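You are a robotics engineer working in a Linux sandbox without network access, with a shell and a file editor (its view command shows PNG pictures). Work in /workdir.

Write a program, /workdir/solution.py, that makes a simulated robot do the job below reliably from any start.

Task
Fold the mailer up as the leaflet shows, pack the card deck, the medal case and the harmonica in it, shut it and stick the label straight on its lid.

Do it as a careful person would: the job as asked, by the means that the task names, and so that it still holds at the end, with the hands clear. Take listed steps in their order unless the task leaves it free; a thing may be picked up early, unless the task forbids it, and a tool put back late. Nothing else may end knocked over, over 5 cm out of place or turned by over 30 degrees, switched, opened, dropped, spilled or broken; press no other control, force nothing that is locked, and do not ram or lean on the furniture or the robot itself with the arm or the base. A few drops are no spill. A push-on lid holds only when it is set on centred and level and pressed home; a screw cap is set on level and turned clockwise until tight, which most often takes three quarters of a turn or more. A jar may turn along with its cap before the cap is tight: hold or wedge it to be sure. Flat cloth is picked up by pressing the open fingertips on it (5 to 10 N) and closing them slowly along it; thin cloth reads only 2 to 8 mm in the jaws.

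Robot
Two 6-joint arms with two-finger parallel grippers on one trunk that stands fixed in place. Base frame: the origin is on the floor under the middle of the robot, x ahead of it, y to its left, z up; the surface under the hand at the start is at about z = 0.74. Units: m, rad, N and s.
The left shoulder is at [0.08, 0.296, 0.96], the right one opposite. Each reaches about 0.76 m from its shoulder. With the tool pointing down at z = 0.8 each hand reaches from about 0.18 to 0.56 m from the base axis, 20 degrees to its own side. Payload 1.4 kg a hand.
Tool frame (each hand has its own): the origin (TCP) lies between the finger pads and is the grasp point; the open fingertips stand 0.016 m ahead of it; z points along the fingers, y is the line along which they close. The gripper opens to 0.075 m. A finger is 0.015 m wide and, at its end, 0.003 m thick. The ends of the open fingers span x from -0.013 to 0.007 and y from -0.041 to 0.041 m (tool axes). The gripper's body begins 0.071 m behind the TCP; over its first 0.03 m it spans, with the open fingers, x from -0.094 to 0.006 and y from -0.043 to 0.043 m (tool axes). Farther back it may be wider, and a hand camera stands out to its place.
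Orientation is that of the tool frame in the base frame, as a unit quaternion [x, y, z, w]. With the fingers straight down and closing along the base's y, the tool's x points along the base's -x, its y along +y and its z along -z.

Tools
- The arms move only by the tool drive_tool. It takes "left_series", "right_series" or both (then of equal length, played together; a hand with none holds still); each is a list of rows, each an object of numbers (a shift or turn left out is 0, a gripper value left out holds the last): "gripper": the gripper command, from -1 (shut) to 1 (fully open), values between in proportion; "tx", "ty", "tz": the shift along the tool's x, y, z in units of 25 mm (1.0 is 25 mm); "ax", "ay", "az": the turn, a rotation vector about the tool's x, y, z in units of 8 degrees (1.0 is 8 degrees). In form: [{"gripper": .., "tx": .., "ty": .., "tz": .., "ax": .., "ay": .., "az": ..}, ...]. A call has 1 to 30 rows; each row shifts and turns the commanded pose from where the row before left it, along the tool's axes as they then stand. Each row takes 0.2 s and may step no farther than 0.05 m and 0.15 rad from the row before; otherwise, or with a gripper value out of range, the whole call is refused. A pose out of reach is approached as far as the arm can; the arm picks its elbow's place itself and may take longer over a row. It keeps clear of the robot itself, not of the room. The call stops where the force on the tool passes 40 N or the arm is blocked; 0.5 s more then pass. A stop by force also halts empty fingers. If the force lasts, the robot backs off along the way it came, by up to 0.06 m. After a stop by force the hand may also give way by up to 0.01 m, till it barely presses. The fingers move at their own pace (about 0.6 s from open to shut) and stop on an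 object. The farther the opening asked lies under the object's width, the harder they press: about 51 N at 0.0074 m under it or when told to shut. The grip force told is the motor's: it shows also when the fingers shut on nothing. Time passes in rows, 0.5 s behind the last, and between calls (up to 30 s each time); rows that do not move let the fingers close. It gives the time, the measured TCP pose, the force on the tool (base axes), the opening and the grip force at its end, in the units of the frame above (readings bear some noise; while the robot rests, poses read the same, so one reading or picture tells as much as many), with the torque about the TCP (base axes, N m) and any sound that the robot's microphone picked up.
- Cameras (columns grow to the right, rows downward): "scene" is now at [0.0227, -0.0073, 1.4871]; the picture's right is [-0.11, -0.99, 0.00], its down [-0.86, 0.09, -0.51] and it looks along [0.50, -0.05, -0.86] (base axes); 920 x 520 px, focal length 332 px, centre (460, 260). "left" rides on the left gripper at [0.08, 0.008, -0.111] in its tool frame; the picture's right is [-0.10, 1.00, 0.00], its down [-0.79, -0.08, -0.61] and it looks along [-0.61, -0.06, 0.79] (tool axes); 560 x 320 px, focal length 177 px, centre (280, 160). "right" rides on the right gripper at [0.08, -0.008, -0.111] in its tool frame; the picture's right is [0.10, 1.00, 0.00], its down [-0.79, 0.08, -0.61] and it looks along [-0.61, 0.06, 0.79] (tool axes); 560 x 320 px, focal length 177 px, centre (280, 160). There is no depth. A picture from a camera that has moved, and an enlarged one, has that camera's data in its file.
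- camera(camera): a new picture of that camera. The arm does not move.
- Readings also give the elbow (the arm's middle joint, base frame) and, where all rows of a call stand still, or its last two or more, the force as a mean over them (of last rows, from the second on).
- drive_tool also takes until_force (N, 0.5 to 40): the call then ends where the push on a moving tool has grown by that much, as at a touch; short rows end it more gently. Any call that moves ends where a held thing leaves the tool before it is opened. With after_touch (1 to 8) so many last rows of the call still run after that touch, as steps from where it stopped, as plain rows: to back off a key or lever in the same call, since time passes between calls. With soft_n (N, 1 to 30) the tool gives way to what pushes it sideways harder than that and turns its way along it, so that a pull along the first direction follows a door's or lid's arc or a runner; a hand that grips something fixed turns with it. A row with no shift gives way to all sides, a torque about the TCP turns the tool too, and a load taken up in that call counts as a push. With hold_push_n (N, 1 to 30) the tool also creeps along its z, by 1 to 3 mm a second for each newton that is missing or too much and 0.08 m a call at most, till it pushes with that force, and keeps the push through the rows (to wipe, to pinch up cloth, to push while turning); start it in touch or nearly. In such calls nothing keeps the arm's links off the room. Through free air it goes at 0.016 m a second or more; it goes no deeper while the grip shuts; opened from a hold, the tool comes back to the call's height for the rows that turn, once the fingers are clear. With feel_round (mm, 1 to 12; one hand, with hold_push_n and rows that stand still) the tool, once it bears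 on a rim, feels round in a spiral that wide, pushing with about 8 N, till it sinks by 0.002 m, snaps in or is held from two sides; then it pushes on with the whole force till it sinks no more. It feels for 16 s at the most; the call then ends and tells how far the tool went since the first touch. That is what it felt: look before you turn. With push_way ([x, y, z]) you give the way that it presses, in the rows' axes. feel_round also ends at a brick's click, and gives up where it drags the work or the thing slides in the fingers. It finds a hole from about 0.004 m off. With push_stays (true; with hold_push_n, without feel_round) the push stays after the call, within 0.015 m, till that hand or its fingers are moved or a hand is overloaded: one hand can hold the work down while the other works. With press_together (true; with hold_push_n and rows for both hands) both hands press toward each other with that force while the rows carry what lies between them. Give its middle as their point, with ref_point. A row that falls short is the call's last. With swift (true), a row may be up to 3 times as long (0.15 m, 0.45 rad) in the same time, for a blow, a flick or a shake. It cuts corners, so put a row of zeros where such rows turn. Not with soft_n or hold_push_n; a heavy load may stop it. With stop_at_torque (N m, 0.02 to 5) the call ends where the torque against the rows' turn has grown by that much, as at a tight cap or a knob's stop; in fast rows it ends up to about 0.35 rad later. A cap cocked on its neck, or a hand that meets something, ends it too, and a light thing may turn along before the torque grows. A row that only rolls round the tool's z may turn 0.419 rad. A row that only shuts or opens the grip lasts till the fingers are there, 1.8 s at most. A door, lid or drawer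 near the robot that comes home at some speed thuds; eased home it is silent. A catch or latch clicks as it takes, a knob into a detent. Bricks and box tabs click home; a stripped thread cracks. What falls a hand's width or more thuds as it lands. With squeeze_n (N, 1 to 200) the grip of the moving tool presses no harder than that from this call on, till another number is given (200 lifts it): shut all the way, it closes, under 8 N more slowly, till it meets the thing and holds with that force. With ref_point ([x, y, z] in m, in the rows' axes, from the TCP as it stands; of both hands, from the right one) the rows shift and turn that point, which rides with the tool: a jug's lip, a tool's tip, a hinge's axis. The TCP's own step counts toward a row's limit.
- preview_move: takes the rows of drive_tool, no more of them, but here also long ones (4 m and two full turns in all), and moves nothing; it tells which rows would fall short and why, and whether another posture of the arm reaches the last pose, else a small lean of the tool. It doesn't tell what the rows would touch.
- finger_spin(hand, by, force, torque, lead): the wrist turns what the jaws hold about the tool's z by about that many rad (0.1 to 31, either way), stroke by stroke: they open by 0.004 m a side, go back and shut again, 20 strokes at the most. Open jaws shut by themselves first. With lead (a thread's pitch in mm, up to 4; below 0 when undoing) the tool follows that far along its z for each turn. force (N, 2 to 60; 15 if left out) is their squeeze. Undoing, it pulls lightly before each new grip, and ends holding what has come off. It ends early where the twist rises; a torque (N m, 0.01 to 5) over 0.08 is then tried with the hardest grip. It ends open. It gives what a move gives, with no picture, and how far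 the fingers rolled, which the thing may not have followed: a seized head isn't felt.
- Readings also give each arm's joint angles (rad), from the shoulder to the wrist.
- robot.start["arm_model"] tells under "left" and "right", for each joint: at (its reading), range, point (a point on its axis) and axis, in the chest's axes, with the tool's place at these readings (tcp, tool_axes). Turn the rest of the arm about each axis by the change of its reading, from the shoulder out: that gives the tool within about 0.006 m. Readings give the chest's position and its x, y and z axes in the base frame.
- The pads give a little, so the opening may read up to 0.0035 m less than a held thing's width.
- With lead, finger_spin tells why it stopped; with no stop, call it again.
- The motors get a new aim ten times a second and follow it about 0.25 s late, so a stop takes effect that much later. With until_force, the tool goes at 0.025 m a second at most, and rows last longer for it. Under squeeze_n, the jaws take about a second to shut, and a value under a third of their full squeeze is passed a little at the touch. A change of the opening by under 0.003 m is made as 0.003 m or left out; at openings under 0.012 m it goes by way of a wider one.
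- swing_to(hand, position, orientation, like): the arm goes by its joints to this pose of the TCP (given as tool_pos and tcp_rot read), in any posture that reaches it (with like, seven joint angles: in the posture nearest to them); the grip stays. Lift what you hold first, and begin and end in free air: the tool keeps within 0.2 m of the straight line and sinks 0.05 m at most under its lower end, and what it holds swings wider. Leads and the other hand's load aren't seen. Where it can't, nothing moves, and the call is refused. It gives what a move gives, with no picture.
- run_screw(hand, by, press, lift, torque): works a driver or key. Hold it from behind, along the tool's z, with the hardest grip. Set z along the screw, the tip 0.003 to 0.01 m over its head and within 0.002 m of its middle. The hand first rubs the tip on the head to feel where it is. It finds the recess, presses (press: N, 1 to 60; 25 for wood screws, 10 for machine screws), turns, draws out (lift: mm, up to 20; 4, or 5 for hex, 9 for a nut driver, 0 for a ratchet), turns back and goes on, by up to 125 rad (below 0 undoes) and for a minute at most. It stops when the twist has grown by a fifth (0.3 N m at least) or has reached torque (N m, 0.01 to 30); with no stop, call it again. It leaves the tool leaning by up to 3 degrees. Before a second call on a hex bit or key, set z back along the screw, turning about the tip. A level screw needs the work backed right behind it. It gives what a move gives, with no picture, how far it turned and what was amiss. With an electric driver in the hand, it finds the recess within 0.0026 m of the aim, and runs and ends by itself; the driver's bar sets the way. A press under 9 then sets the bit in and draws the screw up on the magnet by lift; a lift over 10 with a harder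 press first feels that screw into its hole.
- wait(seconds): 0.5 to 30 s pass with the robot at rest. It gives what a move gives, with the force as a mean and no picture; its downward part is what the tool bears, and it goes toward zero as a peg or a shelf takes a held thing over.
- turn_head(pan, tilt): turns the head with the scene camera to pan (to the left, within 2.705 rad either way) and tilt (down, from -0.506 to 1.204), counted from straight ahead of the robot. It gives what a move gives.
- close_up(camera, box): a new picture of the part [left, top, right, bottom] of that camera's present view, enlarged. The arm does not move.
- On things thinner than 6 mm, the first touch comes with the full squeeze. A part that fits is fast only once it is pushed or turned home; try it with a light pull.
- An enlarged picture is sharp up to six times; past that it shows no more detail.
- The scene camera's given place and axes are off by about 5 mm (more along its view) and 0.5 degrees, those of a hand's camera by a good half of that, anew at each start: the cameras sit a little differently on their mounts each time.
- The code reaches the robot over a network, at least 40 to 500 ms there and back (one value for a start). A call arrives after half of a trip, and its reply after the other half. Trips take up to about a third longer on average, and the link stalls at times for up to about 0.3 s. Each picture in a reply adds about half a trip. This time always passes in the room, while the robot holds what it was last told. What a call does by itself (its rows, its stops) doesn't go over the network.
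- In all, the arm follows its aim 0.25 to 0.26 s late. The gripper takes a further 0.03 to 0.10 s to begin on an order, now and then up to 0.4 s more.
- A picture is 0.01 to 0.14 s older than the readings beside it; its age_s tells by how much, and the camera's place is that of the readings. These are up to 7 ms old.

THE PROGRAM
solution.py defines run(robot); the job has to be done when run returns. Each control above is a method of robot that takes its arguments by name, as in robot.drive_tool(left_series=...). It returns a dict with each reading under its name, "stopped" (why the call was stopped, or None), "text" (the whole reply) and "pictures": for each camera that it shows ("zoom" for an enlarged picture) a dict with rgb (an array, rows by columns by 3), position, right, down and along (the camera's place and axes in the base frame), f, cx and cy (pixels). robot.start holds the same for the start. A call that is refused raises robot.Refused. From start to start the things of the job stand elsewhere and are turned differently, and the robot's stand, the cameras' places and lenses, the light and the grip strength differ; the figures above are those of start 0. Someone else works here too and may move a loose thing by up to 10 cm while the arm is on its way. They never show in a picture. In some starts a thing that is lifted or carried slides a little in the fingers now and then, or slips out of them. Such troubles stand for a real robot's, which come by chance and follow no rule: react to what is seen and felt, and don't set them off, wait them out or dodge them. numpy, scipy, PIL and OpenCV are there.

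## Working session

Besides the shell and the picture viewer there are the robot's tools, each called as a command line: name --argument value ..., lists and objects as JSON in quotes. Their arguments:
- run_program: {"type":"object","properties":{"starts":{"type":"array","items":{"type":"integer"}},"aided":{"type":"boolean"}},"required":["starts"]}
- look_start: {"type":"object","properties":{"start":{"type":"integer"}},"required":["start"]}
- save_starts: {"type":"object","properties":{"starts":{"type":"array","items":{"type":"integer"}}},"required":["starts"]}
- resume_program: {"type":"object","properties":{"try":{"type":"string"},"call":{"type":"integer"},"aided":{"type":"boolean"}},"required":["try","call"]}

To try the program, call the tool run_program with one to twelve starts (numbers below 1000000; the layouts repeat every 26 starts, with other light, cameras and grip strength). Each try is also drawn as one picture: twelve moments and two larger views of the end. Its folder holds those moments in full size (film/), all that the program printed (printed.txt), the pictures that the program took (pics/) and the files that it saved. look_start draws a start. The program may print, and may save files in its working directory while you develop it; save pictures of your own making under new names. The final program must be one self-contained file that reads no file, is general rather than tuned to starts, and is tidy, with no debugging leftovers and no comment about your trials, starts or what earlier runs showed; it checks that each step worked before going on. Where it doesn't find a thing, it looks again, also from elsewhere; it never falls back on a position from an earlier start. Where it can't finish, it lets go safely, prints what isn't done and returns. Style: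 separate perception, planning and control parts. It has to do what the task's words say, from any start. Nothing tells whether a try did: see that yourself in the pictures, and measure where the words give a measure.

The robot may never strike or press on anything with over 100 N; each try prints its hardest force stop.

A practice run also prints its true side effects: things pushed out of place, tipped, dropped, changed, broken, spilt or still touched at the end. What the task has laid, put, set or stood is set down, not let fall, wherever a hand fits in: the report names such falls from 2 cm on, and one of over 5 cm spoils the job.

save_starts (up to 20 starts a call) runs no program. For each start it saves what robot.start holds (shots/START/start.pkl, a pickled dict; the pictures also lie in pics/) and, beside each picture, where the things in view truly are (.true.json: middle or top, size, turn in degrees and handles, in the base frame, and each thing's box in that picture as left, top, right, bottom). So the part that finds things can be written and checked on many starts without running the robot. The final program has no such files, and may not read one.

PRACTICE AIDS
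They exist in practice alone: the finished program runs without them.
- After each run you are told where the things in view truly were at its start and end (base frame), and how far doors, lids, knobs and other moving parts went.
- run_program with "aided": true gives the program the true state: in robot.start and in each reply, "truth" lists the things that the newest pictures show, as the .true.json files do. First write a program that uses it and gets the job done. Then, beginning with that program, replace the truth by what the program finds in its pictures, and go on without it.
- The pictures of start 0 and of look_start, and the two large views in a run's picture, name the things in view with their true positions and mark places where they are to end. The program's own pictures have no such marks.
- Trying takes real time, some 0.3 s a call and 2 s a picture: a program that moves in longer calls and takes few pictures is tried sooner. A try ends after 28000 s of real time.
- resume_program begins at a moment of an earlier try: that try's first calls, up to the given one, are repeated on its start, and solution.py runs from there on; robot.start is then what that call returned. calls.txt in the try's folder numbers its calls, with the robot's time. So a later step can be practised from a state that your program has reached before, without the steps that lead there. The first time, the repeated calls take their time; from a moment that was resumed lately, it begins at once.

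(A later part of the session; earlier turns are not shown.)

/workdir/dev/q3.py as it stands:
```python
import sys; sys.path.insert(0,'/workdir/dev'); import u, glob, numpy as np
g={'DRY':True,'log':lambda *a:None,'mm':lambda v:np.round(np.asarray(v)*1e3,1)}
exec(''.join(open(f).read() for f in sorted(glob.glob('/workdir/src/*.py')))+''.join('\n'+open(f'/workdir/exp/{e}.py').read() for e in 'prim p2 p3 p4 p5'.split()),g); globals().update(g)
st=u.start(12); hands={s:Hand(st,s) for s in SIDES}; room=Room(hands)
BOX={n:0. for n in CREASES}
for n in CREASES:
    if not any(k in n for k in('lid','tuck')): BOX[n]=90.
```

```bash
cd /workdir; cat exp/lid2.py exp/p6.py exp/lab1.py exp/lab2.py | cut -c1-330; for r in 055 056 057 058; do echo == $r; grep -v "^   TEXT" runs/${r}_start12/log.txt | cut -c1-210 | tail -32; done | tail -75
```

```text
def run(robot):
    b = Lab(robot, CAL12); dry_look(b); c = b.c
    for n in ('card deck', 'medal case', 'harmonica'): b.room.blocks.pop(n)
    b.blocks = lambda: None
    tuck_in(b, 'right'); b.save('tucked')
    if b.m.angles['tuck flap'] < 85: return
    press_home(b, 'right'); park(b, 'right'); park(b, 'left'); c.wait(20); b.look('end', half=.15); b.save('shut')
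def label_bite(bend, skew, flip):
    """Tool axes in the label's frame."""
    n = turned(EX, -bend) @ EZ; z = turned(n, skew) @ turned(EX, -bend) @ EY
    return aimed(z, flip * np.cross(n, z))
def see_label(b, tag, at):
    R = b.robot; uv = project(b.scene, at)
    R.close_up(camera='scene', box=[int(uv[0] - 64), int(uv[1] - 36), int(uv[0] + 64), int(uv[1] + 36)]); L = dict(R.T['label']); L.pop('box', 0)
    log('LABEL', tag, L); b.st('right', tag)
def run(robot):
    b = Lab(robot, CAL12); dry_look(b); c = b.c; R = b.robot; P = 'right'; h = b.hands[P]
    for n in ('card deck', 'medal case', 'harmonica'): b.room.blocks.pop(n)
    b.blocks = lambda: None
    L = R.T['label']; T = frame(turned(EZ, L['yaw']), L['centre']); b.room.blocks['feeder'] = Block(place(T, [0, .038, -.0375]), L['yaw'], (.12, .118, .075))
    A = label_bite(35, -30, -1); w = Waypoint(T[:3, :3] @ A, place(T, [0, -.031, .002]), TIP, .03); b.check(P, w)
    b.travel(P, w.but(-.04 * w.axes[:, 2])); resync(b, P); c.move(P, w); see_label(b, 'at', T[:3, 3]); R.camera(camera='right')
    w = w.but(opening=0); c.move(P, *[w] * 5); see_label(b, 'shut', T[:3, 3]); b.save('bit')
    c.move(P, w.but(.02 * EZ - .005 * T[:3, 1])); see_label(b, 'up2', T[:3, 3])
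    c.move(P, w.but(.05 * EZ - .01 * T[:3, 1])); see_label(b, 'up5', T[:3, 3])
    c.move(P, w.but(.10 * EZ - .02 * T[:3, 1])); see_label(b, 'up10', T[:3, 3] + .08 * EZ); R.camera(camera='right')
    M = b.m.pose @ frame(np.eye(3), (.02, 0, .0745)); A = label_bite(25, -30, -1); w = Waypoint(M[:3, :3] @ A, place(M, [0, -.031, .006]), TIP, 0); b.check(P, w)
    look = Waypoint(aimed(leaning(-EY, 75), EZ), b.m.point(-.13, 0, .13), TIP, .075); b.check('left', look); b.travel('left', look)
    b.travel(P, w.but(.09 * EZ)); see_label(b, 'over', M[:3, 3] + .05 * EZ); R.camera(camera='right'); R.camera(camera='left'); b.save('over')
def see_label(b, tag, at):
    R = b.robot; R.camera(camera='left'); L = dict(R.T['label']); L.pop('box', 0)
    log('LABEL', tag, L); b.st('right', tag)
def run(robot):
    b = Lab(robot, CAL12); dry_look(b); c = b.c; R = b.robot; P = 'right'; h = b.hands[P]
    b.room.blocks.clear()
    b.blocks = lambda: None
    M = b.m.pose @ frame(np.eye(3), (.02, 0, .0725))
    def at(y, z, bend=28, **k): return Waypoint(M[:3, :3] @ label_bite(bend, -25, -1), place(M, [0, y, z]), TIP, **{'opening': 0, **k})
    end = at(-.035, .012); b.check(P, end)
    T = [Touch(place(M, [-.01, .03, z]), -EZ, -f * EZ, b.m) for z, f in ((.045, 0), (.003, 0), (0, 6))]
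    path, margin = plan_pokes(b.room, 'left', T, keys=2, others=postures(b, P, [end, at(-.023, .05)], 2)); log('   check', margin, np.round(inverse(M)[:3, :3] @ path[0].axes, 2).T)
    b.travel('left', path[0].but(-.03 * path[0].axes[:, 2]))
    resync(b, P)
    c.move(P, at(-.021, .052)); see_label(b, 'near', M[:3, 3])
    c.move(P, at(-.022, .04), at(-.029, .025), pace=.005); see_label(b, 'touch', M[:3, 3])
    c.move(P, end, pace=.005); see_label(b, 'down', M[:3, 3]); b.save('down')
    c.move('left', *path); b.st('left'); see_label(b, 'pressed', 0)
    c.move(P, *[end.but(.004 * EZ, opening=.012)] * 3); see_label(b, 'open', M[:3, 3])
    c.move(P, at(-.06, .014, opening=.012), pace=.005); see_label(b, 'back', M[:3, 3])
    c.move(P, at(-.07, .05, opening=.012), pace=.008); see_label(b, 'up', M[:3, 3])
    park(b, 'right'); b.save('held'); c.move('left', *path[::-1]); park(b, 'left'); b.look('end', half=.12); b.save('laid'); log(R.T['label'])
  LOOK 366  0.391 0.001 -89.0 tilt 0 {'FW': 90.0, 'BW': 90.4, 'LID': 50.4, 'TF': 83.5, 'LFE?': 89.5, 'LBE?': 89.5, 'LLW': 88.5, 'LOW': 89.9, 'LWT': 90.6, 'LIW?': 88.8, 'RFE': 89.5, 'RBE?': 89.5, 'RLW': 88.5, 'R
367 nom 46 108 r at=[ -2.1 -52.5 109.3] miss=[2.  6.5 6.6] F=[ 3.3 -0.3  1.1] Fr=[ 0.5 -1.5 -2.5] w=49.4
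  LOOK 368  0.392 0.001 -89.0 tilt 0 {'FW': 90.0, 'BW': 90.6, 'LID': 55.9, 'TF': 92.4, 'LFE?': 89.5, 'LBE?': 89.5, 'LLW': 88.6, 'LOW': 89.9, 'LWT': 90.6, 'LIW?': 88.8, 'RFE': 89.5, 'RBE?': 89.5, 'RLW': 88.6, 'R
369 nom 52 117 r at=[ -1.3 -54.   93.6] miss=[1.2 9.1 9.9] F=[ 1.   0.4 -2.6] Fr=[-0.3 -0.3 -2.2] w=44.2
  LOOK 370  0.393 0.001 -89.0 tilt 0 {'FW': 90.0, 'BW': 90.6, 'LID': 64.0, 'TF': 96.5, 'LFE?': 89.5, 'LBE?': 89.5, 'LLW': 88.7, 'LOW': 89.9, 'LWT': 90.6, 'LIW?': 88.8, 'RFE': 89.5, 'RBE?': 89.5, 'RLW': 88.7, 'R
371 nom 64 117 r at=[ -1.7 -60.1  68.8] miss=[ 1.7 10.  13.3] F=[ -3.3   5.3 -13.1] Fr=[ 0.5 -0.  -4.2] w=44.4
  LOOK 372  0.395 0.001 -89.0 tilt 0 {'FW': 91.0, 'BW': 91.2, 'LID': 77.0, 'TF': 86.9, 'LFE': 89.5, 'LBE?': 89.5, 'LLW': 89.0, 'LOW': 89.7, 'LWT': 90.6, 'LIW': 88.8, 'RFE?': 89.5, 'RBE?': 89.5, 'RLW': 89.0, 'RO
  LOOK 374 rest 0.407 0.003 -91.0 tilt 0 {'FW': 90.9, 'BW': 91.2, 'LID': 53.9, 'TF': 66.5, 'LFE': 89.5, 'LBE?': 89.5, 'LLW': 88.6, 'LOW': 89.1, 'LWT': 90.6, 'LIW': 88.8, 'RFE?': 89.5, 'RBE?': 89.5, 'RLW': 88.6,
CHECKPOINT tucked 374
== 056
   check  left slack 0.15 {'mailer': (0, 48)}
   check tuck 0.017293102368502178 [[-0.2, 0.5, -0.8], [-0.2, 0.5, -0.8], [-0.0, 0.5, -0.9], [0.0, 0.5, -0.8]]
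resync left [ -9.6  10.6 -11.4  15.2  -9.7  -9.7] [-1.3  2.1 -7.2 11.3 -3.3 -3.6] 1.0
364 hold       l at=[-95.8 -49.6  71.8] miss=[1.8 1.6 3.7] F=[ 0.8  0.1 -9.2] Fr=[-0.1  0.1 -8.6] w=0.0
366            r at=[  7.3 -37.4 186.4] miss=[ 2.7  1.3 -3.7] F=[-0.7  3.2 -4.1] Fr=[-0.1 -0.3 -2.2] w=0.0
resync right [  6.6   3.5  19.2 -18.3   4.   11.7] [ 0.6  3.3  4.8 -3.9  1.4  3.6] 0.900000000000091
367            r at=[  9.6 -36.3 182.9] miss=[ 0.4  0.2 -0.2] F=[-0.2  0.8 -1.1] Fr=[ 0.3  1.  -2. ] w=0.0
368 nom 30 70  r at=[ 11.  -36.7 164.7] miss=[-1.  -0.9 -0.2] F=[-0.1  0.1 -0.2] Fr=[ 0.3  0.3 -2.6] w=0.0
  LOOK 369  0.389 0.001 -89.0 tilt 0 {'FW': 90.0, 'BW': 90.5, 'LID': 30.9, 'TF': 68.1, 'LFE': 89.5, 'LBE?': 89.5, 'LLW': 87.2, 'LOW': 89.6, 'LWT': 90.6, 'LIW': 88.8, 'RFE?': 89.5, 'RBE?': 89.5, 'RLW': 86.9, 'RO
370 nom 33 90  r at=[ 14.1 -34.5 151.1] miss=[-4.1 -2.5 -2.1] F=[-0.7  0.6 -1.6] Fr=[-2.8  1.5 -2.2] w=0.0
  LOOK 371  0.389 0.001 -89.0 tilt 0 {'FW': 90.0, 'BW': 90.7, 'LID': 34.7, 'TF': 85.3, 'LFE': 89.5, 'LBE?': 89.5, 'LLW': 87.7, 'LOW': 89.6, 'LWT': 90.6, 'LIW': 88.8, 'RFE': 89.5, 'RBE?': 89.5, 'RLW': 87.7, 'ROW
372 nom 39 109 r at=[ 13.2 -35.3 130.6] miss=[-3.2 -0.1 -0.3] F=[-0.6  2.4 -3.2] Fr=[-1.1  3.1 -3.5] w=0.0
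  LOOK 373  0.389 0.001 -89.0 tilt 0 {'FW': 90.0, 'BW': 90.5, 'LID': 43.9, 'TF': 105.3, 'LFE': 89.5, 'LBE?': 89.5, 'LLW': 88.3, 'LOW': 89.6, 'LWT': 90.6, 'LIW': 88.8, 'RFE': 89.5, 'RBE?': 89.5, 'RLW': 88.3, 'RO
374 nom 50 118 r at=[ 12.6 -38.1 106.9] miss=[-2.6 -1.8  2.4] F=[-0.5  2.7 -2. ] Fr=[ 0.2  2.2 -1.3] w=0.0
  LOOK 375  0.389 0.001 -89.0 tilt 0 {'FW': 90.0, 'BW': 89.4, 'LID': 42.3, 'TF': 115.0, 'LFE': 89.5, 'LBE?': 89.5, 'LLW': 88.3, 'LOW': 89.6, 'LWT': 90.7, 'LIW': 88.8, 'RFE': 89.5, 'RBE?': 89.5, 'RLW': 88.3, 'RO
376 nom 66 118 r at=[ 10.  -39.1  84.7] miss=[ 0.  -6.8 -2.3] F=[ 0.   1.1 -0.2] Fr=[ 0.1 -0.  -1.8] w=0.0
  LOOK 377  0.389 0.001 -89.0 tilt 0 {'FW': 90.0, 'BW': 89.4, 'LID': 36.6, 'TF': 97.0, 'LFE': 89.5, 'LBE?': 89.5, 'LLW': 87.8, 'LOW': 89.6, 'LWT': 90.7, 'LIW': 88.8, 'RFE': 89.5, 'RBE?': 89.5, 'RLW': 87.9, 'ROW
  LOOK 379 rest 0.389 0.001 -89.0 tilt 0 {'FW': 90.0, 'BW': 89.4, 'LID': 35.1, 'TF': 67.9, 'LFE': 89.5, 'LBE?': 89.5, 'LLW': 87.6, 'LOW': 89.6, 'LWT': 90.7, 'LIW': 88.8, 'RFE': 89.5, 'RBE?': 89.5, 'RLW': 87.6, 
CHECKPOINT tucked 379
== 057
   check2  right 22 slack 0.60 {'mailer.f': (0, 21)}
   check  right slack 0.60 {'mailer': (-12, -18)}
resync right [  0.9  16.6   4.2 -11.6  -6.4  -4.3] [-1.  -1.4  8.2 -8.8 -7.  -4.6] 0.8999999999999773
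364 nom 37 95  r at=[  0.9 -43.6 139.7] miss=[-0.9  3.2 -0.6] F=[-0.7  0.4 -3.1] Fr=[-0.4  0.6 -2.5] w=54.2
  LOOK 365  0.391 0.001 -90.0 tilt 0 {'FW': 90.0, 'BW': 90.4, 'LID': 39.3, 'TF': 85.3, 'LFE?': 89.5, 'LBE?': 89.5, 'LLW': 88.2, 'LOW': 89.9, 'LWT': 90.6, 'LIW?': 88.8, 'RFE': 89.5, 'RBE?': 89.5, 'RLW': 88.2, 'R
366 nom 43 121 r at=[  2.8 -45.3 115.8] miss=[-2.2 10.6  4.4] F=[-0.4  1.6 -3.2] Fr=[-0.5  0.9 -2.8] w=38.4
  LOOK 367  0.394 0.001 -90.0 tilt 0 {'FW': 90.0, 'BW': 90.4, 'LID': 53.2, 'TF': 95.4, 'LFE?': 89.5, 'LBE?': 89.5, 'LLW': 88.5, 'LOW': 89.9, 'LWT': 90.6, 'LIW?': 88.8, 'RFE': 89.5, 'RBE?': 89.5, 'RLW': 88.5, 'R
368 nom 63 121 r at=[  3.1 -55.6  80.4] miss=[-2.3  7.3  6.5] F=[-0.   1.4 -2.8] Fr=[ 0.7  0.7 -3.8] w=38.4
  LOOK 369  0.398 0.002 -89.0 tilt 0 {'FW': 90.2, 'BW': 91.2, 'LID': 70.9, 'TF': 91.5, 'LFE': 89.5, 'LBE?': 89.5, 'LLW': 88.9, 'LOW': 89.9, 'LWT': 90.6, 'LIW?': 88.8, 'RFE?': 89.5, 'RBE?': 89.5, 'RLW': 88.9, 'R
370 nom 68 103 r at=[  4.1 -19.4 101.5] miss=[-3.3 -4.5  1.5] F=[-0.4 -0.8 -2.3] Fr=[ 0.8 -5.5 -2.5] w=70.6
  LOOK 371  0.398 0.001 -89.0 tilt 0 {'FW': 90.2, 'BW': 91.3, 'LID': 67.9, 'TF': 66.1, 'LFE?': 89.5, 'LBE?': 89.5, 'LLW': 88.8, 'LOW': 89.1, 'LWT': 90.6, 'LIW?': 88.8, 'RFE': 89.5, 'RBE?': 89.5, 'RLW': 88.8, 'R
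372 nom 90 90  r at=[  3.5 -25.1  75.4] miss=[-3.7 -4.7 -1.8] F=[-1.2 -0.4 -8.4] Fr=[-1.2  0.  -9.3] w=70.3
  LOOK 373  0.398 0.001 -89.0 tilt 0 {'FW': 91.1, 'BW': 91.3, 'LID': 86.3, 'TF': 54.5, 'LFE': 89.5, 'LBE?': 89.5, 'LLW': 89.1, 'LOW': 89.1, 'LWT': 90.6, 'LIW?': 88.8, 'RFE': 89.5, 'RBE?': 89.5, 'RLW': 89.1, 'RO
CHECKPOINT pressing 373
  LOOK 375 rest 0.398 0.002 -89.0 tilt 0 {'FW': 91.0, 'BW': 91.3, 'LID': 62.4, 'TF': 54.1, 'LFE': 89.5, 'LBE?': 89.5, 'LLW': 88.7, 'LOW': 89.9, 'LWT': 90.6, 'LIW?': 88.8, 'RFE': 89.5, 'RBE?': 89.5, 'RLW': 88.7,
CHECKPOINT tucked 375
== 058
   check2  right 24 slack 0.60 {'mailer.f': (0, 23)}
   check  right slack 0.60 {'mailer': (-13, -18)}
   check arms 0.022580082576921793 [66, 65, 64, 63, 62, 61, 60, 58, 57, 54, 52, 49, 46, 43, 40, 40, 40, 39, 39, 55, 70, 70, 70, 70]
resync left [ -8.9   7.3  -8.6   9.7 -11.1 -10. ] [ -4.3   6.4  -2.9   2.7 -11.9  -4.5] 0.8999999999999773
364 hold       l at=[-98.  -51.8  72.7] miss=[2.  1.8 2.8] F=[ 1.2  0.1 -9.5] Fr=[ 1.4  1.6 -9.9] w=0.0
resync right [ 1.5 14.5  2.2 -7.4 -0.7  2.8] [-0.7  7.2 -2.9 -0.6 -2.9 -0.6] 1.0
367 nom 37 101 r at=[  1.2 -38.5 137.3] miss=[-1.2  1.8  0.6] F=[-0.5  1.4 -3.1] Fr=[ 1.2 -1.4 -2. ] w=58.3
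  LOOK 368  0.389 0.001 -89.0 tilt 0 {'FW': 90.0, 'BW': 90.5, 'LID': 38.8, 'TF': 94.1, 'LFE': 89.5, 'LBE?': 89.5, 'LLW': 88.1, 'LOW': 89.6, 'LWT': 90.6, 'LIW': 88.8, 'RFE?': 89.5, 'RBE?': 89.5, 'RLW': 88.1, 'RO
369 nom 41 122 r at=[  1.5 -28.6 127.9] miss=[-1.5 -1.3 -2.8] F=[-1.4  3.1 -4.4] Fr=[ 0.2 -0.5 -3.5] w=47.0
  LOOK 370  0.389 0.001 -89.0 tilt 0 {'FW': 90.0, 'BW': 89.7, 'LID': 40.7, 'TF': 114.5, 'LFE': 89.5, 'LBE?': 89.5, 'LLW': 88.2, 'LOW': 89.6, 'LWT': 90.6, 'LIW': 88.8, 'RFE?': 89.5, 'RBE?': 89.5, 'RLW': 88.2, 'R
371 nom 53 122 r at=[  0.5 -37.2 107.2] miss=[-0.5 -1.6 -1.4] F=[-0.2  2.  -1.9] Fr=[ 1.7 -1.8 -2.1] w=40.3
  LOOK 372  0.39 0.001 -89.0 tilt 0 {'FW': 90.0, 'BW': 89.5, 'LID': 51.3, 'TF': 115.2, 'LFE': 89.5, 'LBE?': 89.5, 'LLW': 88.5, 'LOW': 89.6, 'LWT': 90.6, 'LIW': 88.8, 'RFE?': 89.5, 'RBE?': 89.5, 'RLW': 88.5, 'RO
373 nom 66 122 r at=[ -0.4 -37.8  91.7] miss=[ 0.3 -6.8 -8.1] F=[-0.9  3.1 -3.8] Fr=[-1.   1.4 -4.1] w=39.8
  LOOK 374  0.39 0.001 -89.0 tilt 0 {'FW': 90.0, 'BW': 89.9, 'LID': 57.9, 'TF': 121.5, 'LFE': 89.5, 'LBE?': 89.5, 'LLW': 88.6, 'LOW': 89.6, 'LWT': 90.6, 'LIW': 88.8, 'RFE?': 89.5, 'RBE?': 89.5, 'RLW': 88.6, 'RO
376 nom 68 103 r at=[  0.   -4.  108.8] miss=[ -0.1 -13.8  -5. ] F=[-0.4 -1.5 -3.2] Fr=[ 0.  -3.5 -3. ] w=69.6
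  LOOK 377  0.391 0.001 -89.0 tilt 0 {'FW': 89.3, 'BW': 90.7, 'LID': 58.7, 'TF': 106.4, 'LFE': 89.5, 'LBE?': 89.5, 'LLW': 88.6, 'LOW': 89.6, 'LWT': 90.6, 'LIW': 88.8, 'RFE?': 89.5, 'RBE?': 89.5, 'RLW': 88.6, 'R
378 nom 90 90  r at=[  3.8 -21.2  68.9] miss=[-3.9 -3.6  4.6] F=[ 0.1 -1.  -5.6] Fr=[ 0.7 -2.3 -4.9] w=69.6
  LOOK 379  0.389 0.001 -89.0 tilt 0 {'FW': 89.3, 'BW': 91.3, 'LID': 91.3, 'TF': 88.4, 'LFE': 89.5, 'LBE?': 89.5, 'LLW': 89.2, 'LOW': 89.6, 'LWT': 90.6, 'LIW': 88.8, 'RFE': 89.5, 'RBE?': 89.5, 'RLW?': 88.6, 'RO
CHECKPOINT pressing 379
  LOOK 381 rest 0.389 0.001 -89.0 tilt 0 {'FW': 89.3, 'BW': 91.4, 'LID': 91.3, 'TF': 88.4, 'LFE': 89.5, 'LBE?': 89.5, 'LLW': 89.2, 'LOW': 89.6, 'LWT': 90.6, 'LIW': 88.8, 'RFE?': 89.5, 'RBE?': 89.5, 'RLW': 89.2,
CHECKPOINT tucked 381
   check 0.02897464414537689
383            r at=[  0.6 -38.   70.5] miss=[-0.6 -0.7  1.6] F=[ 0.  -0.1  0.3] Fr=[-0.6  1.3 -0.2] w=0.0
  LOOK 384 pressed 0.389 0.001 -89.0 tilt 0 {'FW': 89.3, 'BW': 91.4, 'LID': 91.3, 'TF': 88.4, 'LFE': 89.5, 'LBE?': 89.5, 'LLW': 89.2, 'LOW': 89.6, 'LWT': 90.6, 'LIW': 88.8, 'RFE?': 89.5, 'RBE?': 89.5, 'RLW': 89
385            r at=[  0.6 -38.1  70.4] miss=[-0.6 -0.6  1.7] F=[ 0.  -0.1  0.4] Fr=[-0.5 -0.7  0.5] w=0.0
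  LOOK 387 rest 0.389 0.001 -89.0 tilt 0 {'FW': 89.3, 'BW': 91.4, 'LID': 91.3, 'TF': 88.4, 'LFE': 89.5, 'LBE?': 89.5, 'LLW': 89.2, 'LOW': 89.6, 'LWT': 90.6, 'LIW': 88.8, 'RFE?': 89.5, 'RBE?': 89.5, 'RLW': 89.2,
  LOOK 391 end 0.389 0.001 -89.0 tilt 0 {'FW': 89.8, 'BW': 92.4, 'LID': 90.3, 'TF?': 88.4, 'LFE': 89.5, 'LBE?': 89.5, 'LLW': 89.2, 'LOW': 89.6, 'LWT': 90.6, 'LIW': 88.8, 'RFE': 89.5, 'RBE?': 89.5, 'RLW': 89.2, 
CHECKPOINT shut 391
```

```bash
cd /workdir; cat exp/lid1.py | cut -c1-250; grep -v "^   TEXT" runs/054_start12/log.txt | sed -E "s/'(L|R)(FE|BE|OW|WT|IW)\??': [-0-9.]+,? ?//g" | cut -c1-190 | tail -34; grep -v "^   TEXT" runs/062_start12/log.txt | cut -c1-200 | tail -24; cat dev/q4.py | cut -c1-250; sed -n '/^def find_feeder/,/^def /p' src/d3_things.py
```

```text
def run(robot):
    b = Lab(robot, CAL12); dry_look(b); c = b.c
    for n in ('card deck', 'medal case', 'harmonica'): b.room.blocks.pop(n)
    b.blocks = lambda: None
    goal = b.m.moved(.39, .02, -110)
    path, _ = plan_pokes(b.room, 'right', wing_touches(goal.folded({'tuck flap': 85}), 'right', 152), others=[])
    G, _ = plan_clamp(b.room, 'left', 'front wall', front_bites('left'), [b.m, goal], postures(b, 'right', path), 14); clamp(b, 'left', 'front wall', G)
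    c.move('left', biting(goal, 'front wall', G, opening=0), biting(goal, 'front wall', G, opening=0, force=-14 * EZ)); b.room.mailer = goal; b.look('held'); b.save('held')
    crank_tuck(b, 'right'); b.save('tuck'); fold_wing(b, 'right'); b.save('wing1'); park(b, 'right'); unclamp(b, 'left'); park(b, 'left'); b.look('free')
    goal = b.m.moved(.39, -.0, -80)
    path, _ = plan_pokes(b.room, 'left', wing_touches(goal, 'left', 152), others=[])
    G, _ = plan_clamp(b.room, 'right', 'front wall', front_bites('right'), [b.m, goal], postures(b, 'left', path), 14); clamp(b, 'right', 'front wall', G)
    c.move('right', biting(goal, 'front wall', G, opening=0), biting(goal, 'front wall', G, opening=0, force=-14 * EZ)); b.room.mailer = goal; b.look('held')
    fold_wing(b, 'left'); park(b, 'left'); unclamp(b, 'right'); park(b, 'right'); b.look('free', half=.16, at=(0, .03, .11)); b.save('wings')
   check clamp right tuck flap 16.5 slack5 [ 55. 294.   0.] [-0.57 -0.82  0.  ] [ 0.82 -0.57  0.  ]
   check clamp left front wall 16.8 robot [ -35. -114.    0.] [0.71 0.71 0.  ] [-0.71  0.71  0.  ]
339 clamp      l at=[-34.1 -59.2  51.3] miss=[-0.9  0.6  3.7] F=[-1.2 -0.3 -7.5] Fr=[-0.2 -0.5 -9.1] w=2.4
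341 clamp      r at=[ 55.5  62.4 238.9] miss=[-0.5  1.4 -4. ] F=[-0.2  0.1 -0.4] Fr=[-2.3  1.   0. ] w=2.2
342 cranked    r at=[ 56.   74.  179.5] miss=[-1.   2.  -2.8] F=[-0.9  2.  -2.2] Fr=[-2.7  1.7 -4.3] w=1.9
  LOOK 343  0.386 0.001 -90.0 tilt 0 {'FW': 90.0, 'BW': 84.9, 'LID': -26.2, 'TF': 111.9, 'LLW?': 51.3, 'RLW': 52.7, }
  LOOK 348 rest 0.386 0.001 -90.0 tilt 0 {'FW': 90.0, 'BW': 90.6, 'LID': -9.3, 'TF': 65.0, 'LLW': 51.3, 'RLW': 52.7, }
CHECKPOINT tuck 348
   check2  left 13 slack 0.42 {'mailer.f': (-1, 8)}
   check2  left 13 slack -0.50 {'mailer.f': (-2, 2), 'platform.b': (-26, 12)}
   check  left slack 0.42 {'mailer': (-8, 31)}
   check2  right 13 slack -0.44 {'mailer.f': (-2, 2), 'platform.b': (-25, 12)}
   check2  right 13 slack 0.40 {'mailer.f': (-1, 8)}
   check  right slack 0.40 {'mailer': (-7, 31)}
352            l at=[-80.4  37.1 158.1] miss=[-1.5  0.6 -2. ] F=[ 0.3 -0.9 -0.3] Fr=[ 1.5  0.7 -1.4] w=50.6
352            r at=[ 81.   34.8 160.6] miss=[ 1.   2.9 -4.6] F=[-1.6  0.3 -0.6] Fr=[-0.5  1.6 -1.1] w=50.2
  LOOK 353  0.386 0.001 -90.0 tilt 0 {'FW?': 90.0, 'BW': 90.5, 'LID': -11.6, 'TF': 70.5, 'LLW': 99.0, 'RLW': 99.0, }
354            l at=[-80.4   2.6 137.2] miss=[-1.5 -0.5  0.4] F=[-0.  -0.6 -1.1] Fr=[ 1.6 -1.1 -0.3] w=50.6
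354            r at=[ 81.9   0.3 139. ] miss=[ 0.1  1.7 -1.5] F=[-1.7  0.4 -1.2] Fr=[-1.3 -4.   1.4] w=50.2
  LOOK 355  0.386 0.001 -90.0 tilt 0 {'FW?': 90.0, 'BW': 91.1, 'LID': 12.5, 'TF': 78.6, 'LLW': 99.4, 'RLW': 98.6, }
356            l at=[-79.7 -22.8 104.5] miss=[-2.3  1.6  0.3] F=[-0.2 -0.7 -2.1] Fr=[ 2.5 -0.5 -4.3] w=50.6
356            r at=[ 81.5 -24.5 105.3] miss=[ 0.5  3.3 -0.6] F=[-1.5  0.4 -1.2] Fr=[ 0.3 -0.6 -3.5] w=50.2
  LOOK 357  0.386 0.001 -90.0 tilt 0 {'FW?': 90.0, 'BW': 91.2, 'LID': 37.1, 'TF': 82.2, 'LLW': 99.0, 'RLW': 98.5, }
  LOOK 359 rest 0.385 0.001 -90.0 tilt 0 {'FW?': 90.0, 'BW': 91.0, 'LID': 15.9, 'TF': 66.6, 'LLW': 56.0, 'RLW': 55.4, }
CHECKPOINT carried 360
   check 0.018461709281618145 [[ 0.81 -0.48  0.34]
 [-0.52 -0.86 -0.  ]
 [ 0.29 -0.18 -0.94]]
resync right [ -0.4   4.9   3.1   8.7  -7.6 -14.1] [-0.7  5.1  1.2  5.6 -8.3 -9.5] 1.0
LABEL near {'name': 'label', 'centre': [0.398, -0.015, 0.846], 'size': [0.07, 0.09, 0.0], 'yaw': -83.0, 'tilt': 36, 'foot_top_z': [0.819, 0.873]}
414 near       r at=[ 20.8 -20.2 124.1] miss=[-0.8 -0.8  0.4] F=[ 0.1 -0.3  0. ] Fr=[ 0.2  0.3 -1.1] w=0.2
LABEL touch {'name': 'label', 'centre': [0.396, -0.016, 0.831], 'size': [0.07, 0.09, 0.0], 'yaw': -83.0, 'tilt': 17, 'foot_top_z': [0.816, 0.846]}
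416 touch      r at=[ 20.6 -29.3  97.3] miss=[-0.6  0.3  0.2] F=[-0.1 -0.6  0. ] Fr=[-4.6  1.  -1.5] w=0.2
LABEL down {'name': 'label', 'centre': [0.391, -0.017, 0.823], 'size': [0.07, 0.09, 0.0], 'yaw': -83.0, 'tilt': 3, 'foot_top_z': [0.813, 0.832]}
418 down       r at=[ 20.8 -34.6  83.5] miss=[-0.8 -0.4  1. ] F=[-0.2 -0.9 -0. ] Fr=[-2.5 -0.3 -0.9] w=0.2
CHECKPOINT down 418
419            l at=[ 7.4 28.9 72.9] miss=[ 2.6  1.1 -0.4] F=[ 1.5  0.  -7.5] Fr=[-1.8 -5.5 -7.9] w=0.0
LABEL pressed {'name': 'label', 'centre': [0.391, -0.017, 0.823], 'size': [0.07, 0.09, 0.0], 'yaw': -83.0, 'tilt': 2, 'foot_top_z': [0.814, 0.832]}
420 pressed    r at=[ 21.1 -34.7  83.5] miss=[-1.1 -0.3  1. ] F=[-0.2 -1.   0. ] Fr=[-0.7  0.3 -0.7] w=0.2
LABEL open {'name': 'label', 'centre': [0.39, -0.017, 0.821], 'size': [0.07, 0.09, 0.0], 'yaw': -83.0, 'tilt': 2, 'foot_top_z': [0.813, 0.829]}
422 open       r at=[ 20.8 -34.6  87.6] miss=[-0.8 -0.4  0.9] F=[-0.  -1.4  0.3] Fr=[ 1.9 -0.2  0.1] w=12.2
LABEL back {'name': 'label', 'centre': [0.388, -0.017, 0.815], 'size': [0.07, 0.09, 0.0], 'yaw': -83.0, 'tilt': 2, 'foot_top_z': [0.813, 0.816]}
424 back       r at=[ 18.4 -60.6  89.4] miss=[ 1.6  0.6 -2.9] F=[-0.   0.6 -0.6] Fr=[ 1.2 -1.1 -0.6] w=12.2
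LABEL up {'name': 'label', 'centre': [0.388, -0.017, 0.815], 'size': [0.07, 0.09, 0.0], 'yaw': -83.0, 'tilt': 2, 'foot_top_z': [0.813, 0.816]}
426 up         r at=[ 20.6 -71.  121.4] miss=[-0.6  1.   1.1] F=[-0.4 -0.3  0.1] Fr=[0.3 0.1 0.4] w=12.2
CHECKPOINT held 428
  LOOK 431 end 0.389 0.001 -89.0 tilt 0 {'FW': 89.3, 'BW': 91.0, 'LID': 91.3, 'TF': 88.4, 'LFE?': 89.5, 'LBE?': 89.5, 'LLW': 89.2, 'LOW': 89.6, 'LWT': 90.6, 'LIW': 88.9, 'RFE?': 89.5, 'RBE?': 89.5, 'R
CHECKPOINT laid 431
{'name': 'label', 'centre': [0.388, -0.017, 0.815], 'size': [0.07, 0.09, 0.0], 'yaw': -83.0, 'tilt': 2, 'foot_top_z': [0.813, 0.816]}
exec(open('/workdir/dev/q3.py').read()); exec(open('/workdir/exp/p6.py').read())
for S in range(26):
    st=u.start(S); hands={s:Hand(st,s) for s in SIDES}; room=Room(hands); L=u.truth(S)['label']; T=frame(turned(EZ,L['yaw']),L['centre']); arm=hands['right'].arm
    M=Mailer(.39,0,-90).pose@frame(np.eye(3),(.02,0,.0745)); out=[]
    for bend in (20,30,40,50):
        best=(-9,)
        for skew in (-30,-15,0,15,30):
            for flip in (1,-1):
                A=label_bite(bend,skew,flip); G=frame(A,np.array([0,-.031,.002])-A@TIP); A2=label_bite(25,skew,flip); G2=frame(A2,np.array([0,-.031,.006])-A2@TIP)
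                P=np.array([T@G,T@G@frame(np.eye(3),(0,0,-.03)),frame(np.eye(3),(0,0,.06))@T@G,M@G2,frame(np.eye(3),(0,0,.05))@M@G2]); q,sl=arm.reach(P)
                sc=min(sl.min()*.08,room.robot_margin('right',q,[],.03).min())-abs(skew)*.0002
                if sc>best[0]: best=(sc,skew,flip)
        out.append((int(best[0]*1e3),*best[1:]))
    print(S,L['centre'][:2],L['yaw'],out)
def find_feeder(view, middle, half):
    """The frame of the label on its feeder, whose overhanging end lies toward -y, and a score."""
    feeder = (view.blue > 0.11) & (view.red < 0.13) & (view.light < view.ground_light - 0.3)
    label, score = find_label(view, level(*middle[:2], 0, LABEL_Z), half, np.arange(0, 180, 4), feeder | view.table)
    ends = [np.mean(plane_map(view, feeder, label @ level(0, y, 0, 0), (0.04, 0.012), 0.003)) for y in (0.08, -0.08)]
    return label @ level(0, 0, 180 * (ends[1] > ends[0]), 0), min(score, max(ends))


def find_table(view):
```

```bash
cd /workdir; for r in 059 060 061; do echo == $r; grep "LABEL" runs/${r}_start12/log.txt | sed -E "s/'name': 'label', //; s/'size': [^]]*], //" | cut -c1-200; grep -o "label_bite([0-9a-z, -]*)" runs/${r}_start12/solution.py | tail -3; done; sed -n '1,200p' src/d3_things.py | sed -n '/^def plane_map/,/^def find_feeder/p'; grep -v "^   TEXT" runs/054_start12/log.txt | sed -E "s/'(L|R)(FE|BE|OW|WT|IW)\??': [-0-9.]+,? ?//g" | cut -c1-190 | head -14;  grep -v "^   TEXT" runs/055_start12/log.txt | sed -E "s/'(L|R)(FE|BE|OW|WT|IW)\??': [-0-9.]+,? ?//g" | cut -c1-190 | head -20
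```

```text
== 059
== 060
LABEL at {'centre': [0.524, -0.319, 0.815], 'yaw': -88.0, 'tilt': 0, 'foot_top_z': [0.814, 0.816]}
LABEL shut {'centre': [0.528, -0.318, 0.824], 'yaw': -87.0, 'tilt': 0, 'foot_top_z': [0.815, 0.832]}
LABEL up2 {'centre': [0.518, -0.32, 0.829], 'yaw': -87.0, 'tilt': 16, 'foot_top_z': [0.815, 0.844]}
LABEL up5 {'centre': [0.507, -0.321, 0.844], 'yaw': -87.0, 'tilt': 40, 'foot_top_z': [0.815, 0.872]}
LABEL up10 {'centre': [0.498, -0.319, 0.893], 'yaw': -87.0, 'tilt': 42, 'foot_top_z': [0.863, 0.923]}
LABEL over {'centre': [0.39, -0.015, 0.894], 'yaw': -87.0, 'tilt': 33, 'foot_top_z': [0.87, 0.918]}
label_bite(bend, skew, flip)
label_bite(35, -30, -1)
label_bite(25, -30, -1)
== 061
LABEL near {'centre': [0.398, -0.017, 0.851], 'yaw': -87.0, 'tilt': 33, 'foot_top_z': [0.827, 0.875]}
LABEL touch {'centre': [0.398, -0.018, 0.853], 'yaw': -87.0, 'tilt': 30, 'foot_top_z': [0.831, 0.875]}
LABEL down {'centre': [0.398, -0.017, 0.856], 'yaw': -87.0, 'tilt': 27, 'foot_top_z': [0.836, 0.876]}
LABEL open {'centre': [0.399, -0.016, 0.856], 'yaw': -87.0, 'tilt': 27, 'foot_top_z': [0.836, 0.876]}
LABEL back {'centre': [0.391, -0.019, 0.85], 'yaw': -88.0, 'tilt': 25, 'foot_top_z': [0.83, 0.87]}
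LABEL up {'centre': [0.348, -0.018, 0.838], 'yaw': -87.0, 'tilt': 33, 'foot_top_z': [0.814, 0.862]}
label_bite(bend, skew, flip)
label_bite(bend, -30, -1)
def plane_map(view, image, plane, half, step):
    """An image resampled on a plane, within `half` of the plane's origin; rows run along y, columns along x."""
    x, y = (np.arange(-round(h / step), round(h / step) + 1) * step for h in half)
    return view.sample(image, place(plane, np.stack(np.meshgrid(x, y, 0.0), -1)[:, :, 0]))


def painted(polygons, radius, step):
    """A square map that is 1 inside the polygons."""
    middle = round(radius / step)
    canvas = np.zeros((2 * middle + 1,) * 2, np.uint8)
    for polygon in polygons:
        cv2.fillConvexPoly(canvas, np.round((polygon / step + middle) * 16).astype(np.int32), 255, cv2.LINE_AA, 4)
    return canvas.astype(np.float32) / 255


def match_shape(view, plane, half, yaws, step, shape, inside, around, band):
    """Where a shape lies on a plane: (x, y, yaw) in the plane's frame, and a score up to 1.

    `shape` gives convex polygons for a yaw; `inside` and `around` are images that are 1 where a pixel
    fits the shape or the band around it, -1 where it does not and 0 where it tells nothing."""
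    radius = max(np.linalg.norm(polygon, axis=1).max() for polygon in shape(0)) + band + 0.02
    maps = [plane_map(view, image, plane, np.add(half, round(radius / step) * step), step) for image in (inside, around)]
    best = (np.zeros(3), -np.inf)
    for yaw in yaws:
        body = painted(shape(yaw), radius, step)
        ring = cv2.dilate(body, disc(band / step)) - body
        score = sum(cv2.matchTemplate(image, part / part.sum() / 2, cv2.TM_CCORR) for image, part in zip(maps, (body, ring)))
        if score.max() > best[1]:
            rows, columns = np.nonzero(score > score.max() - 0.003)
            best = (np.r_[(np.array([columns.mean(), rows.mean()]) - np.array(score.shape[::-1]) // 2) * step, yaw], score.max())
    return best


def spun(polygon, yaw):
    return polygon @ turned(EZ, yaw)[:2, :2].T


def signed(fits, misfits):
    return fits.astype(np.float32) - misfits


def find_blank(view):
    """The flat blank's rough place, and a score."""
    def shape(yaw):
        return [spun(panel.corners[:, :2], yaw) for panel in PANELS.values()]

    agreement = signed(view.card, view.table)
    (x, y, yaw), score = match_shape(view, level(0.42, 0, 0), (0.3, 0.45), range(0, 360, 3), 0.006, shape,
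                                     agreement, -agreement, 0.025)
    return Mailer(0.42 + x, y, wrap(yaw)), score


def hidden_by(view, mailer, blocks):
    """The pixels that show the mailer or one of the blocks."""
    canvas = np.zeros(view.light.shape, np.uint8)
    solids = [block.corners() for block in blocks]
    if mailer:
        solids += [place(T, PANELS[name].corners) for name, T in mailer.frames().items()]
    for corners in solids:
        if np.all((corners - view.eye) @ view.pose[:3, 2] > 0.01):
            cv2.fillConvexPoly(canvas, cv2.convexHull(view.pixels(corners).astype(np.int32)), 1)
    return cv2.dilate(canvas, disc(1)) > 0


def item_pixels(view, name):
    if name == "card deck":
        mask = (view.blue > 0.55) & (view.red < 0)
    elif name == "medal case":
        mask = view.red > 0.75 - 0.15 * np.minimum(view.blue, 0)
    else:
        mask = ~view.table & (view.light > view.ground_light - 0.55) & (view.blue < 0.4) & (view.red < 0.6)
    return mask.astype(np.uint8)


def find_item(view, name, middle, half, hidden, floor=TABLE_Z):
    """An item that lies flat within `half` of `middle`, and a score."""
    size = np.array(ITEMS[name])
    z = floor + size[2] / 2
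    mask = item_pixels(view, name)
    width = view.scale(np.r_[middle[:2], z]) * 0.003
    mask = cv2.morphologyEx(mask, cv2.MORPH_CLOSE, disc(max(width, 1))) > 0
    ground = view.table
    if name == "harmonica":
        mask &= ~hidden
    else:
        ground = ground | view.card
    where, yaws = np.array(middle[:2], float), np.arange(0, 180, 6)
    for step in (0.004, 0.0015):
        lean = (where - view.eye[:2]) * size[2] / 2 / (view.eye[2] - z)

        def shape(yaw):
            top = spun(rectangle(*size[:2]), yaw)
            return [cv2.convexHull(np.r_[top + lean, top - lean].astype(np.float32))[:, 0]]

        agreement = signed(mask, ground & ~mask)
        found, score = match_shape(view, level(*where, 0, z), half, yaws, step, shape, agreement, -agreement, 0.008)
        where, yaws, half = where + found[:2], found[2] + np.arange(-8, 9), (0.012, 0.012)
    return Block((*where, z), found[2], size), score


def label_pixels(view):
    paper = (np.abs(view.red - 0.07) < 0.1) & (np.abs(view.blue - 0.18) < 0.14) & ~view.table
    return paper & (view.light > view.ground_light + 0.3)


def find_label(view, plane, half, yaws, ground):
    """The label's frame, if it lies in `plane` with `ground` pixels around it, and a score."""
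    width = view.scale(plane[:3, 3]) * 0.005
    white = cv2.morphologyEx(label_pixels(view).astype(np.uint8), cv2.MORPH_CLOSE, disc(max(width, 1))) > 0
    inside, around = signed(white, ground & ~white), signed(ground & ~white, white)
    for step in (0.003, 0.001):
        found, score = match_shape(view, plane, half, yaws, step, lambda yaw: [spun(rectangle(*LABEL), yaw)],
                                   inside, around, 0.008)
        plane, yaws, half = plane @ level(*found, 0), np.arange(-5, 5.1, 0.5), (0.008, 0.008)
    return plane, score


def find_feeder(view, middle, half):
   check clamp right tuck flap 16.5 slack5 [ 55. 294.   0.] [-0.57 -0.82  0.  ] [ 0.82 -0.57  0.  ]
   check clamp left front wall 16.8 robot [ -35. -114.    0.] [0.71 0.71 0.  ] [-0.71  0.71  0.  ]
339 clamp      l at=[-34.1 -59.2  51.3] miss=[-0.9  0.6  3.7] F=[-1.2 -0.3 -7.5] Fr=[-0.2 -0.5 -9.1] w=2.4
341 clamp      r at=[ 55.5  62.4 238.9] miss=[-0.5  1.4 -4. ] F=[-0.2  0.1 -0.4] Fr=[-2.3  1.   0. ] w=2.2
342 cranked    r at=[ 56.   74.  179.5] miss=[-1.   2.  -2.8] F=[-0.9  2.  -2.2] Fr=[-2.7  1.7 -4.3] w=1.9
  LOOK 343  0.386 0.001 -90.0 tilt 0 {'FW': 90.0, 'BW': 84.9, 'LID': -26.2, 'TF': 111.9, 'LLW?': 51.3, 'RLW': 52.7, }
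  LOOK 348 rest 0.386 0.001 -90.0 tilt 0 {'FW': 90.0, 'BW': 90.6, 'LID': -9.3, 'TF': 65.0, 'LLW': 51.3, 'RLW': 52.7, }
CHECKPOINT tuck 348
   check2  left 13 slack 0.42 {'mailer.f': (-1, 8)}
   check2  left 13 slack -0.50 {'mailer.f': (-2, 2), 'platform.b': (-26, 12)}
   check  left slack 0.42 {'mailer': (-8, 31)}
   check2  right 13 slack -0.44 {'mailer.f': (-2, 2), 'platform.b': (-25, 12)}
   check2  right 13 slack 0.40 {'mailer.f': (-1, 8)}
   check  right slack 0.40 {'mailer': (-7, 31)}
   check2  left 13 slack 0.02 {'mailer.f': (-2, 2), 'platform.b': (10, 12)}
   check2  left 13 slack -0.63 {'mailer.f': (-3, 12), 'platform.b': (-47, 12), 'table.f': (16, 12)}
   check  left slack 0.02 {'platform': (105, 10), 'mailer': (-8, 33)}
   check2  right 13 slack -0.56 {'mailer.f': (-3, 12), 'platform.b': (-47, 12), 'table.f': (16, 12)}
   check2  right 13 slack 0.06 {'mailer.f': (-2, 2), 'platform.b': (10, 12)}
   check  right slack 0.06 {'platform': (105, 10), 'mailer': (-7, 34)}
352            l at=[-81.6  44.9 162.8] miss=[-1.2  0.3 -3.9] F=[ 1.2 -0.3 -0.6] Fr=[ 1.9  1.  -0.4] w=44.6
352            r at=[ 81.7  43.3 164.9] miss=[ 1.1  1.9 -5.9] F=[-1.8  0.2 -1.1] Fr=[-1.8 -5.3 -1.4] w=45.1
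  LOOK 353  0.386 0.001 -90.0 tilt 0 {'FW?': 90.0, 'BW': 90.4, 'LID': -11.7, 'TF': 68.7, 'LLW': 99.4, 'RLW': 98.3, }
354            l at=[-81.7  -4.8 134. ] miss=[-1.2  0.2 -1. ] F=[-0.2 -0.8 -1. ] Fr=[ 1.8 -5.   1.5] w=44.6
354            r at=[ 82.7  -5.3 134.7] miss=[ 0.2  0.7 -1.6] F=[-1.9  0.8 -0.6] Fr=[-1.3 -1.9 -1.4] w=45.1
  LOOK 355  0.386 0.001 -90.0 tilt 0 {'FW?': 90.0, 'BW': 91.2, 'LID': 21.1, 'TF': 82.2, 'LLW': 98.4, 'RLW': 98.3, }
356            l at=[-80.5 -31.1  81.6] miss=[-2.3  2.9  0.6] F=[-0.2 -0.7 -1.1] Fr=[ 2.9 -0.2 -2.4] w=44.6
356            r at=[ 82.9 -32.6  80.5] miss=[-0.1  4.3  1.6] F=[-1.3  0.2  0. ] Fr=[-1.2 -0.6 -1.7] w=45.1
  LOOK 357  0.386 0.001 -90.0 tilt 0 {'FW?': 90.0, 'BW': 91.2, 'LID': 56.9, 'TF': 83.3, 'LLW': 98.6, 'RLW': 95.9, }
  LOOK 360 rest 0.389 0.001 -89.0 tilt 0 {'FW?': 90.0, 'BW': 90.7, 'LID': 30.9, 'TF': 66.6, 'LLW': 87.2, 'RLW': 87.0, }
CHECKPOINT carried 361
   check2  right 18 slack 0.01 {'mailer.f': (0, 13)}
   check [-0.5  -0.34 -0.8 ]
   check  right slack 0.01 {'mailer': (-11, -1)}
```

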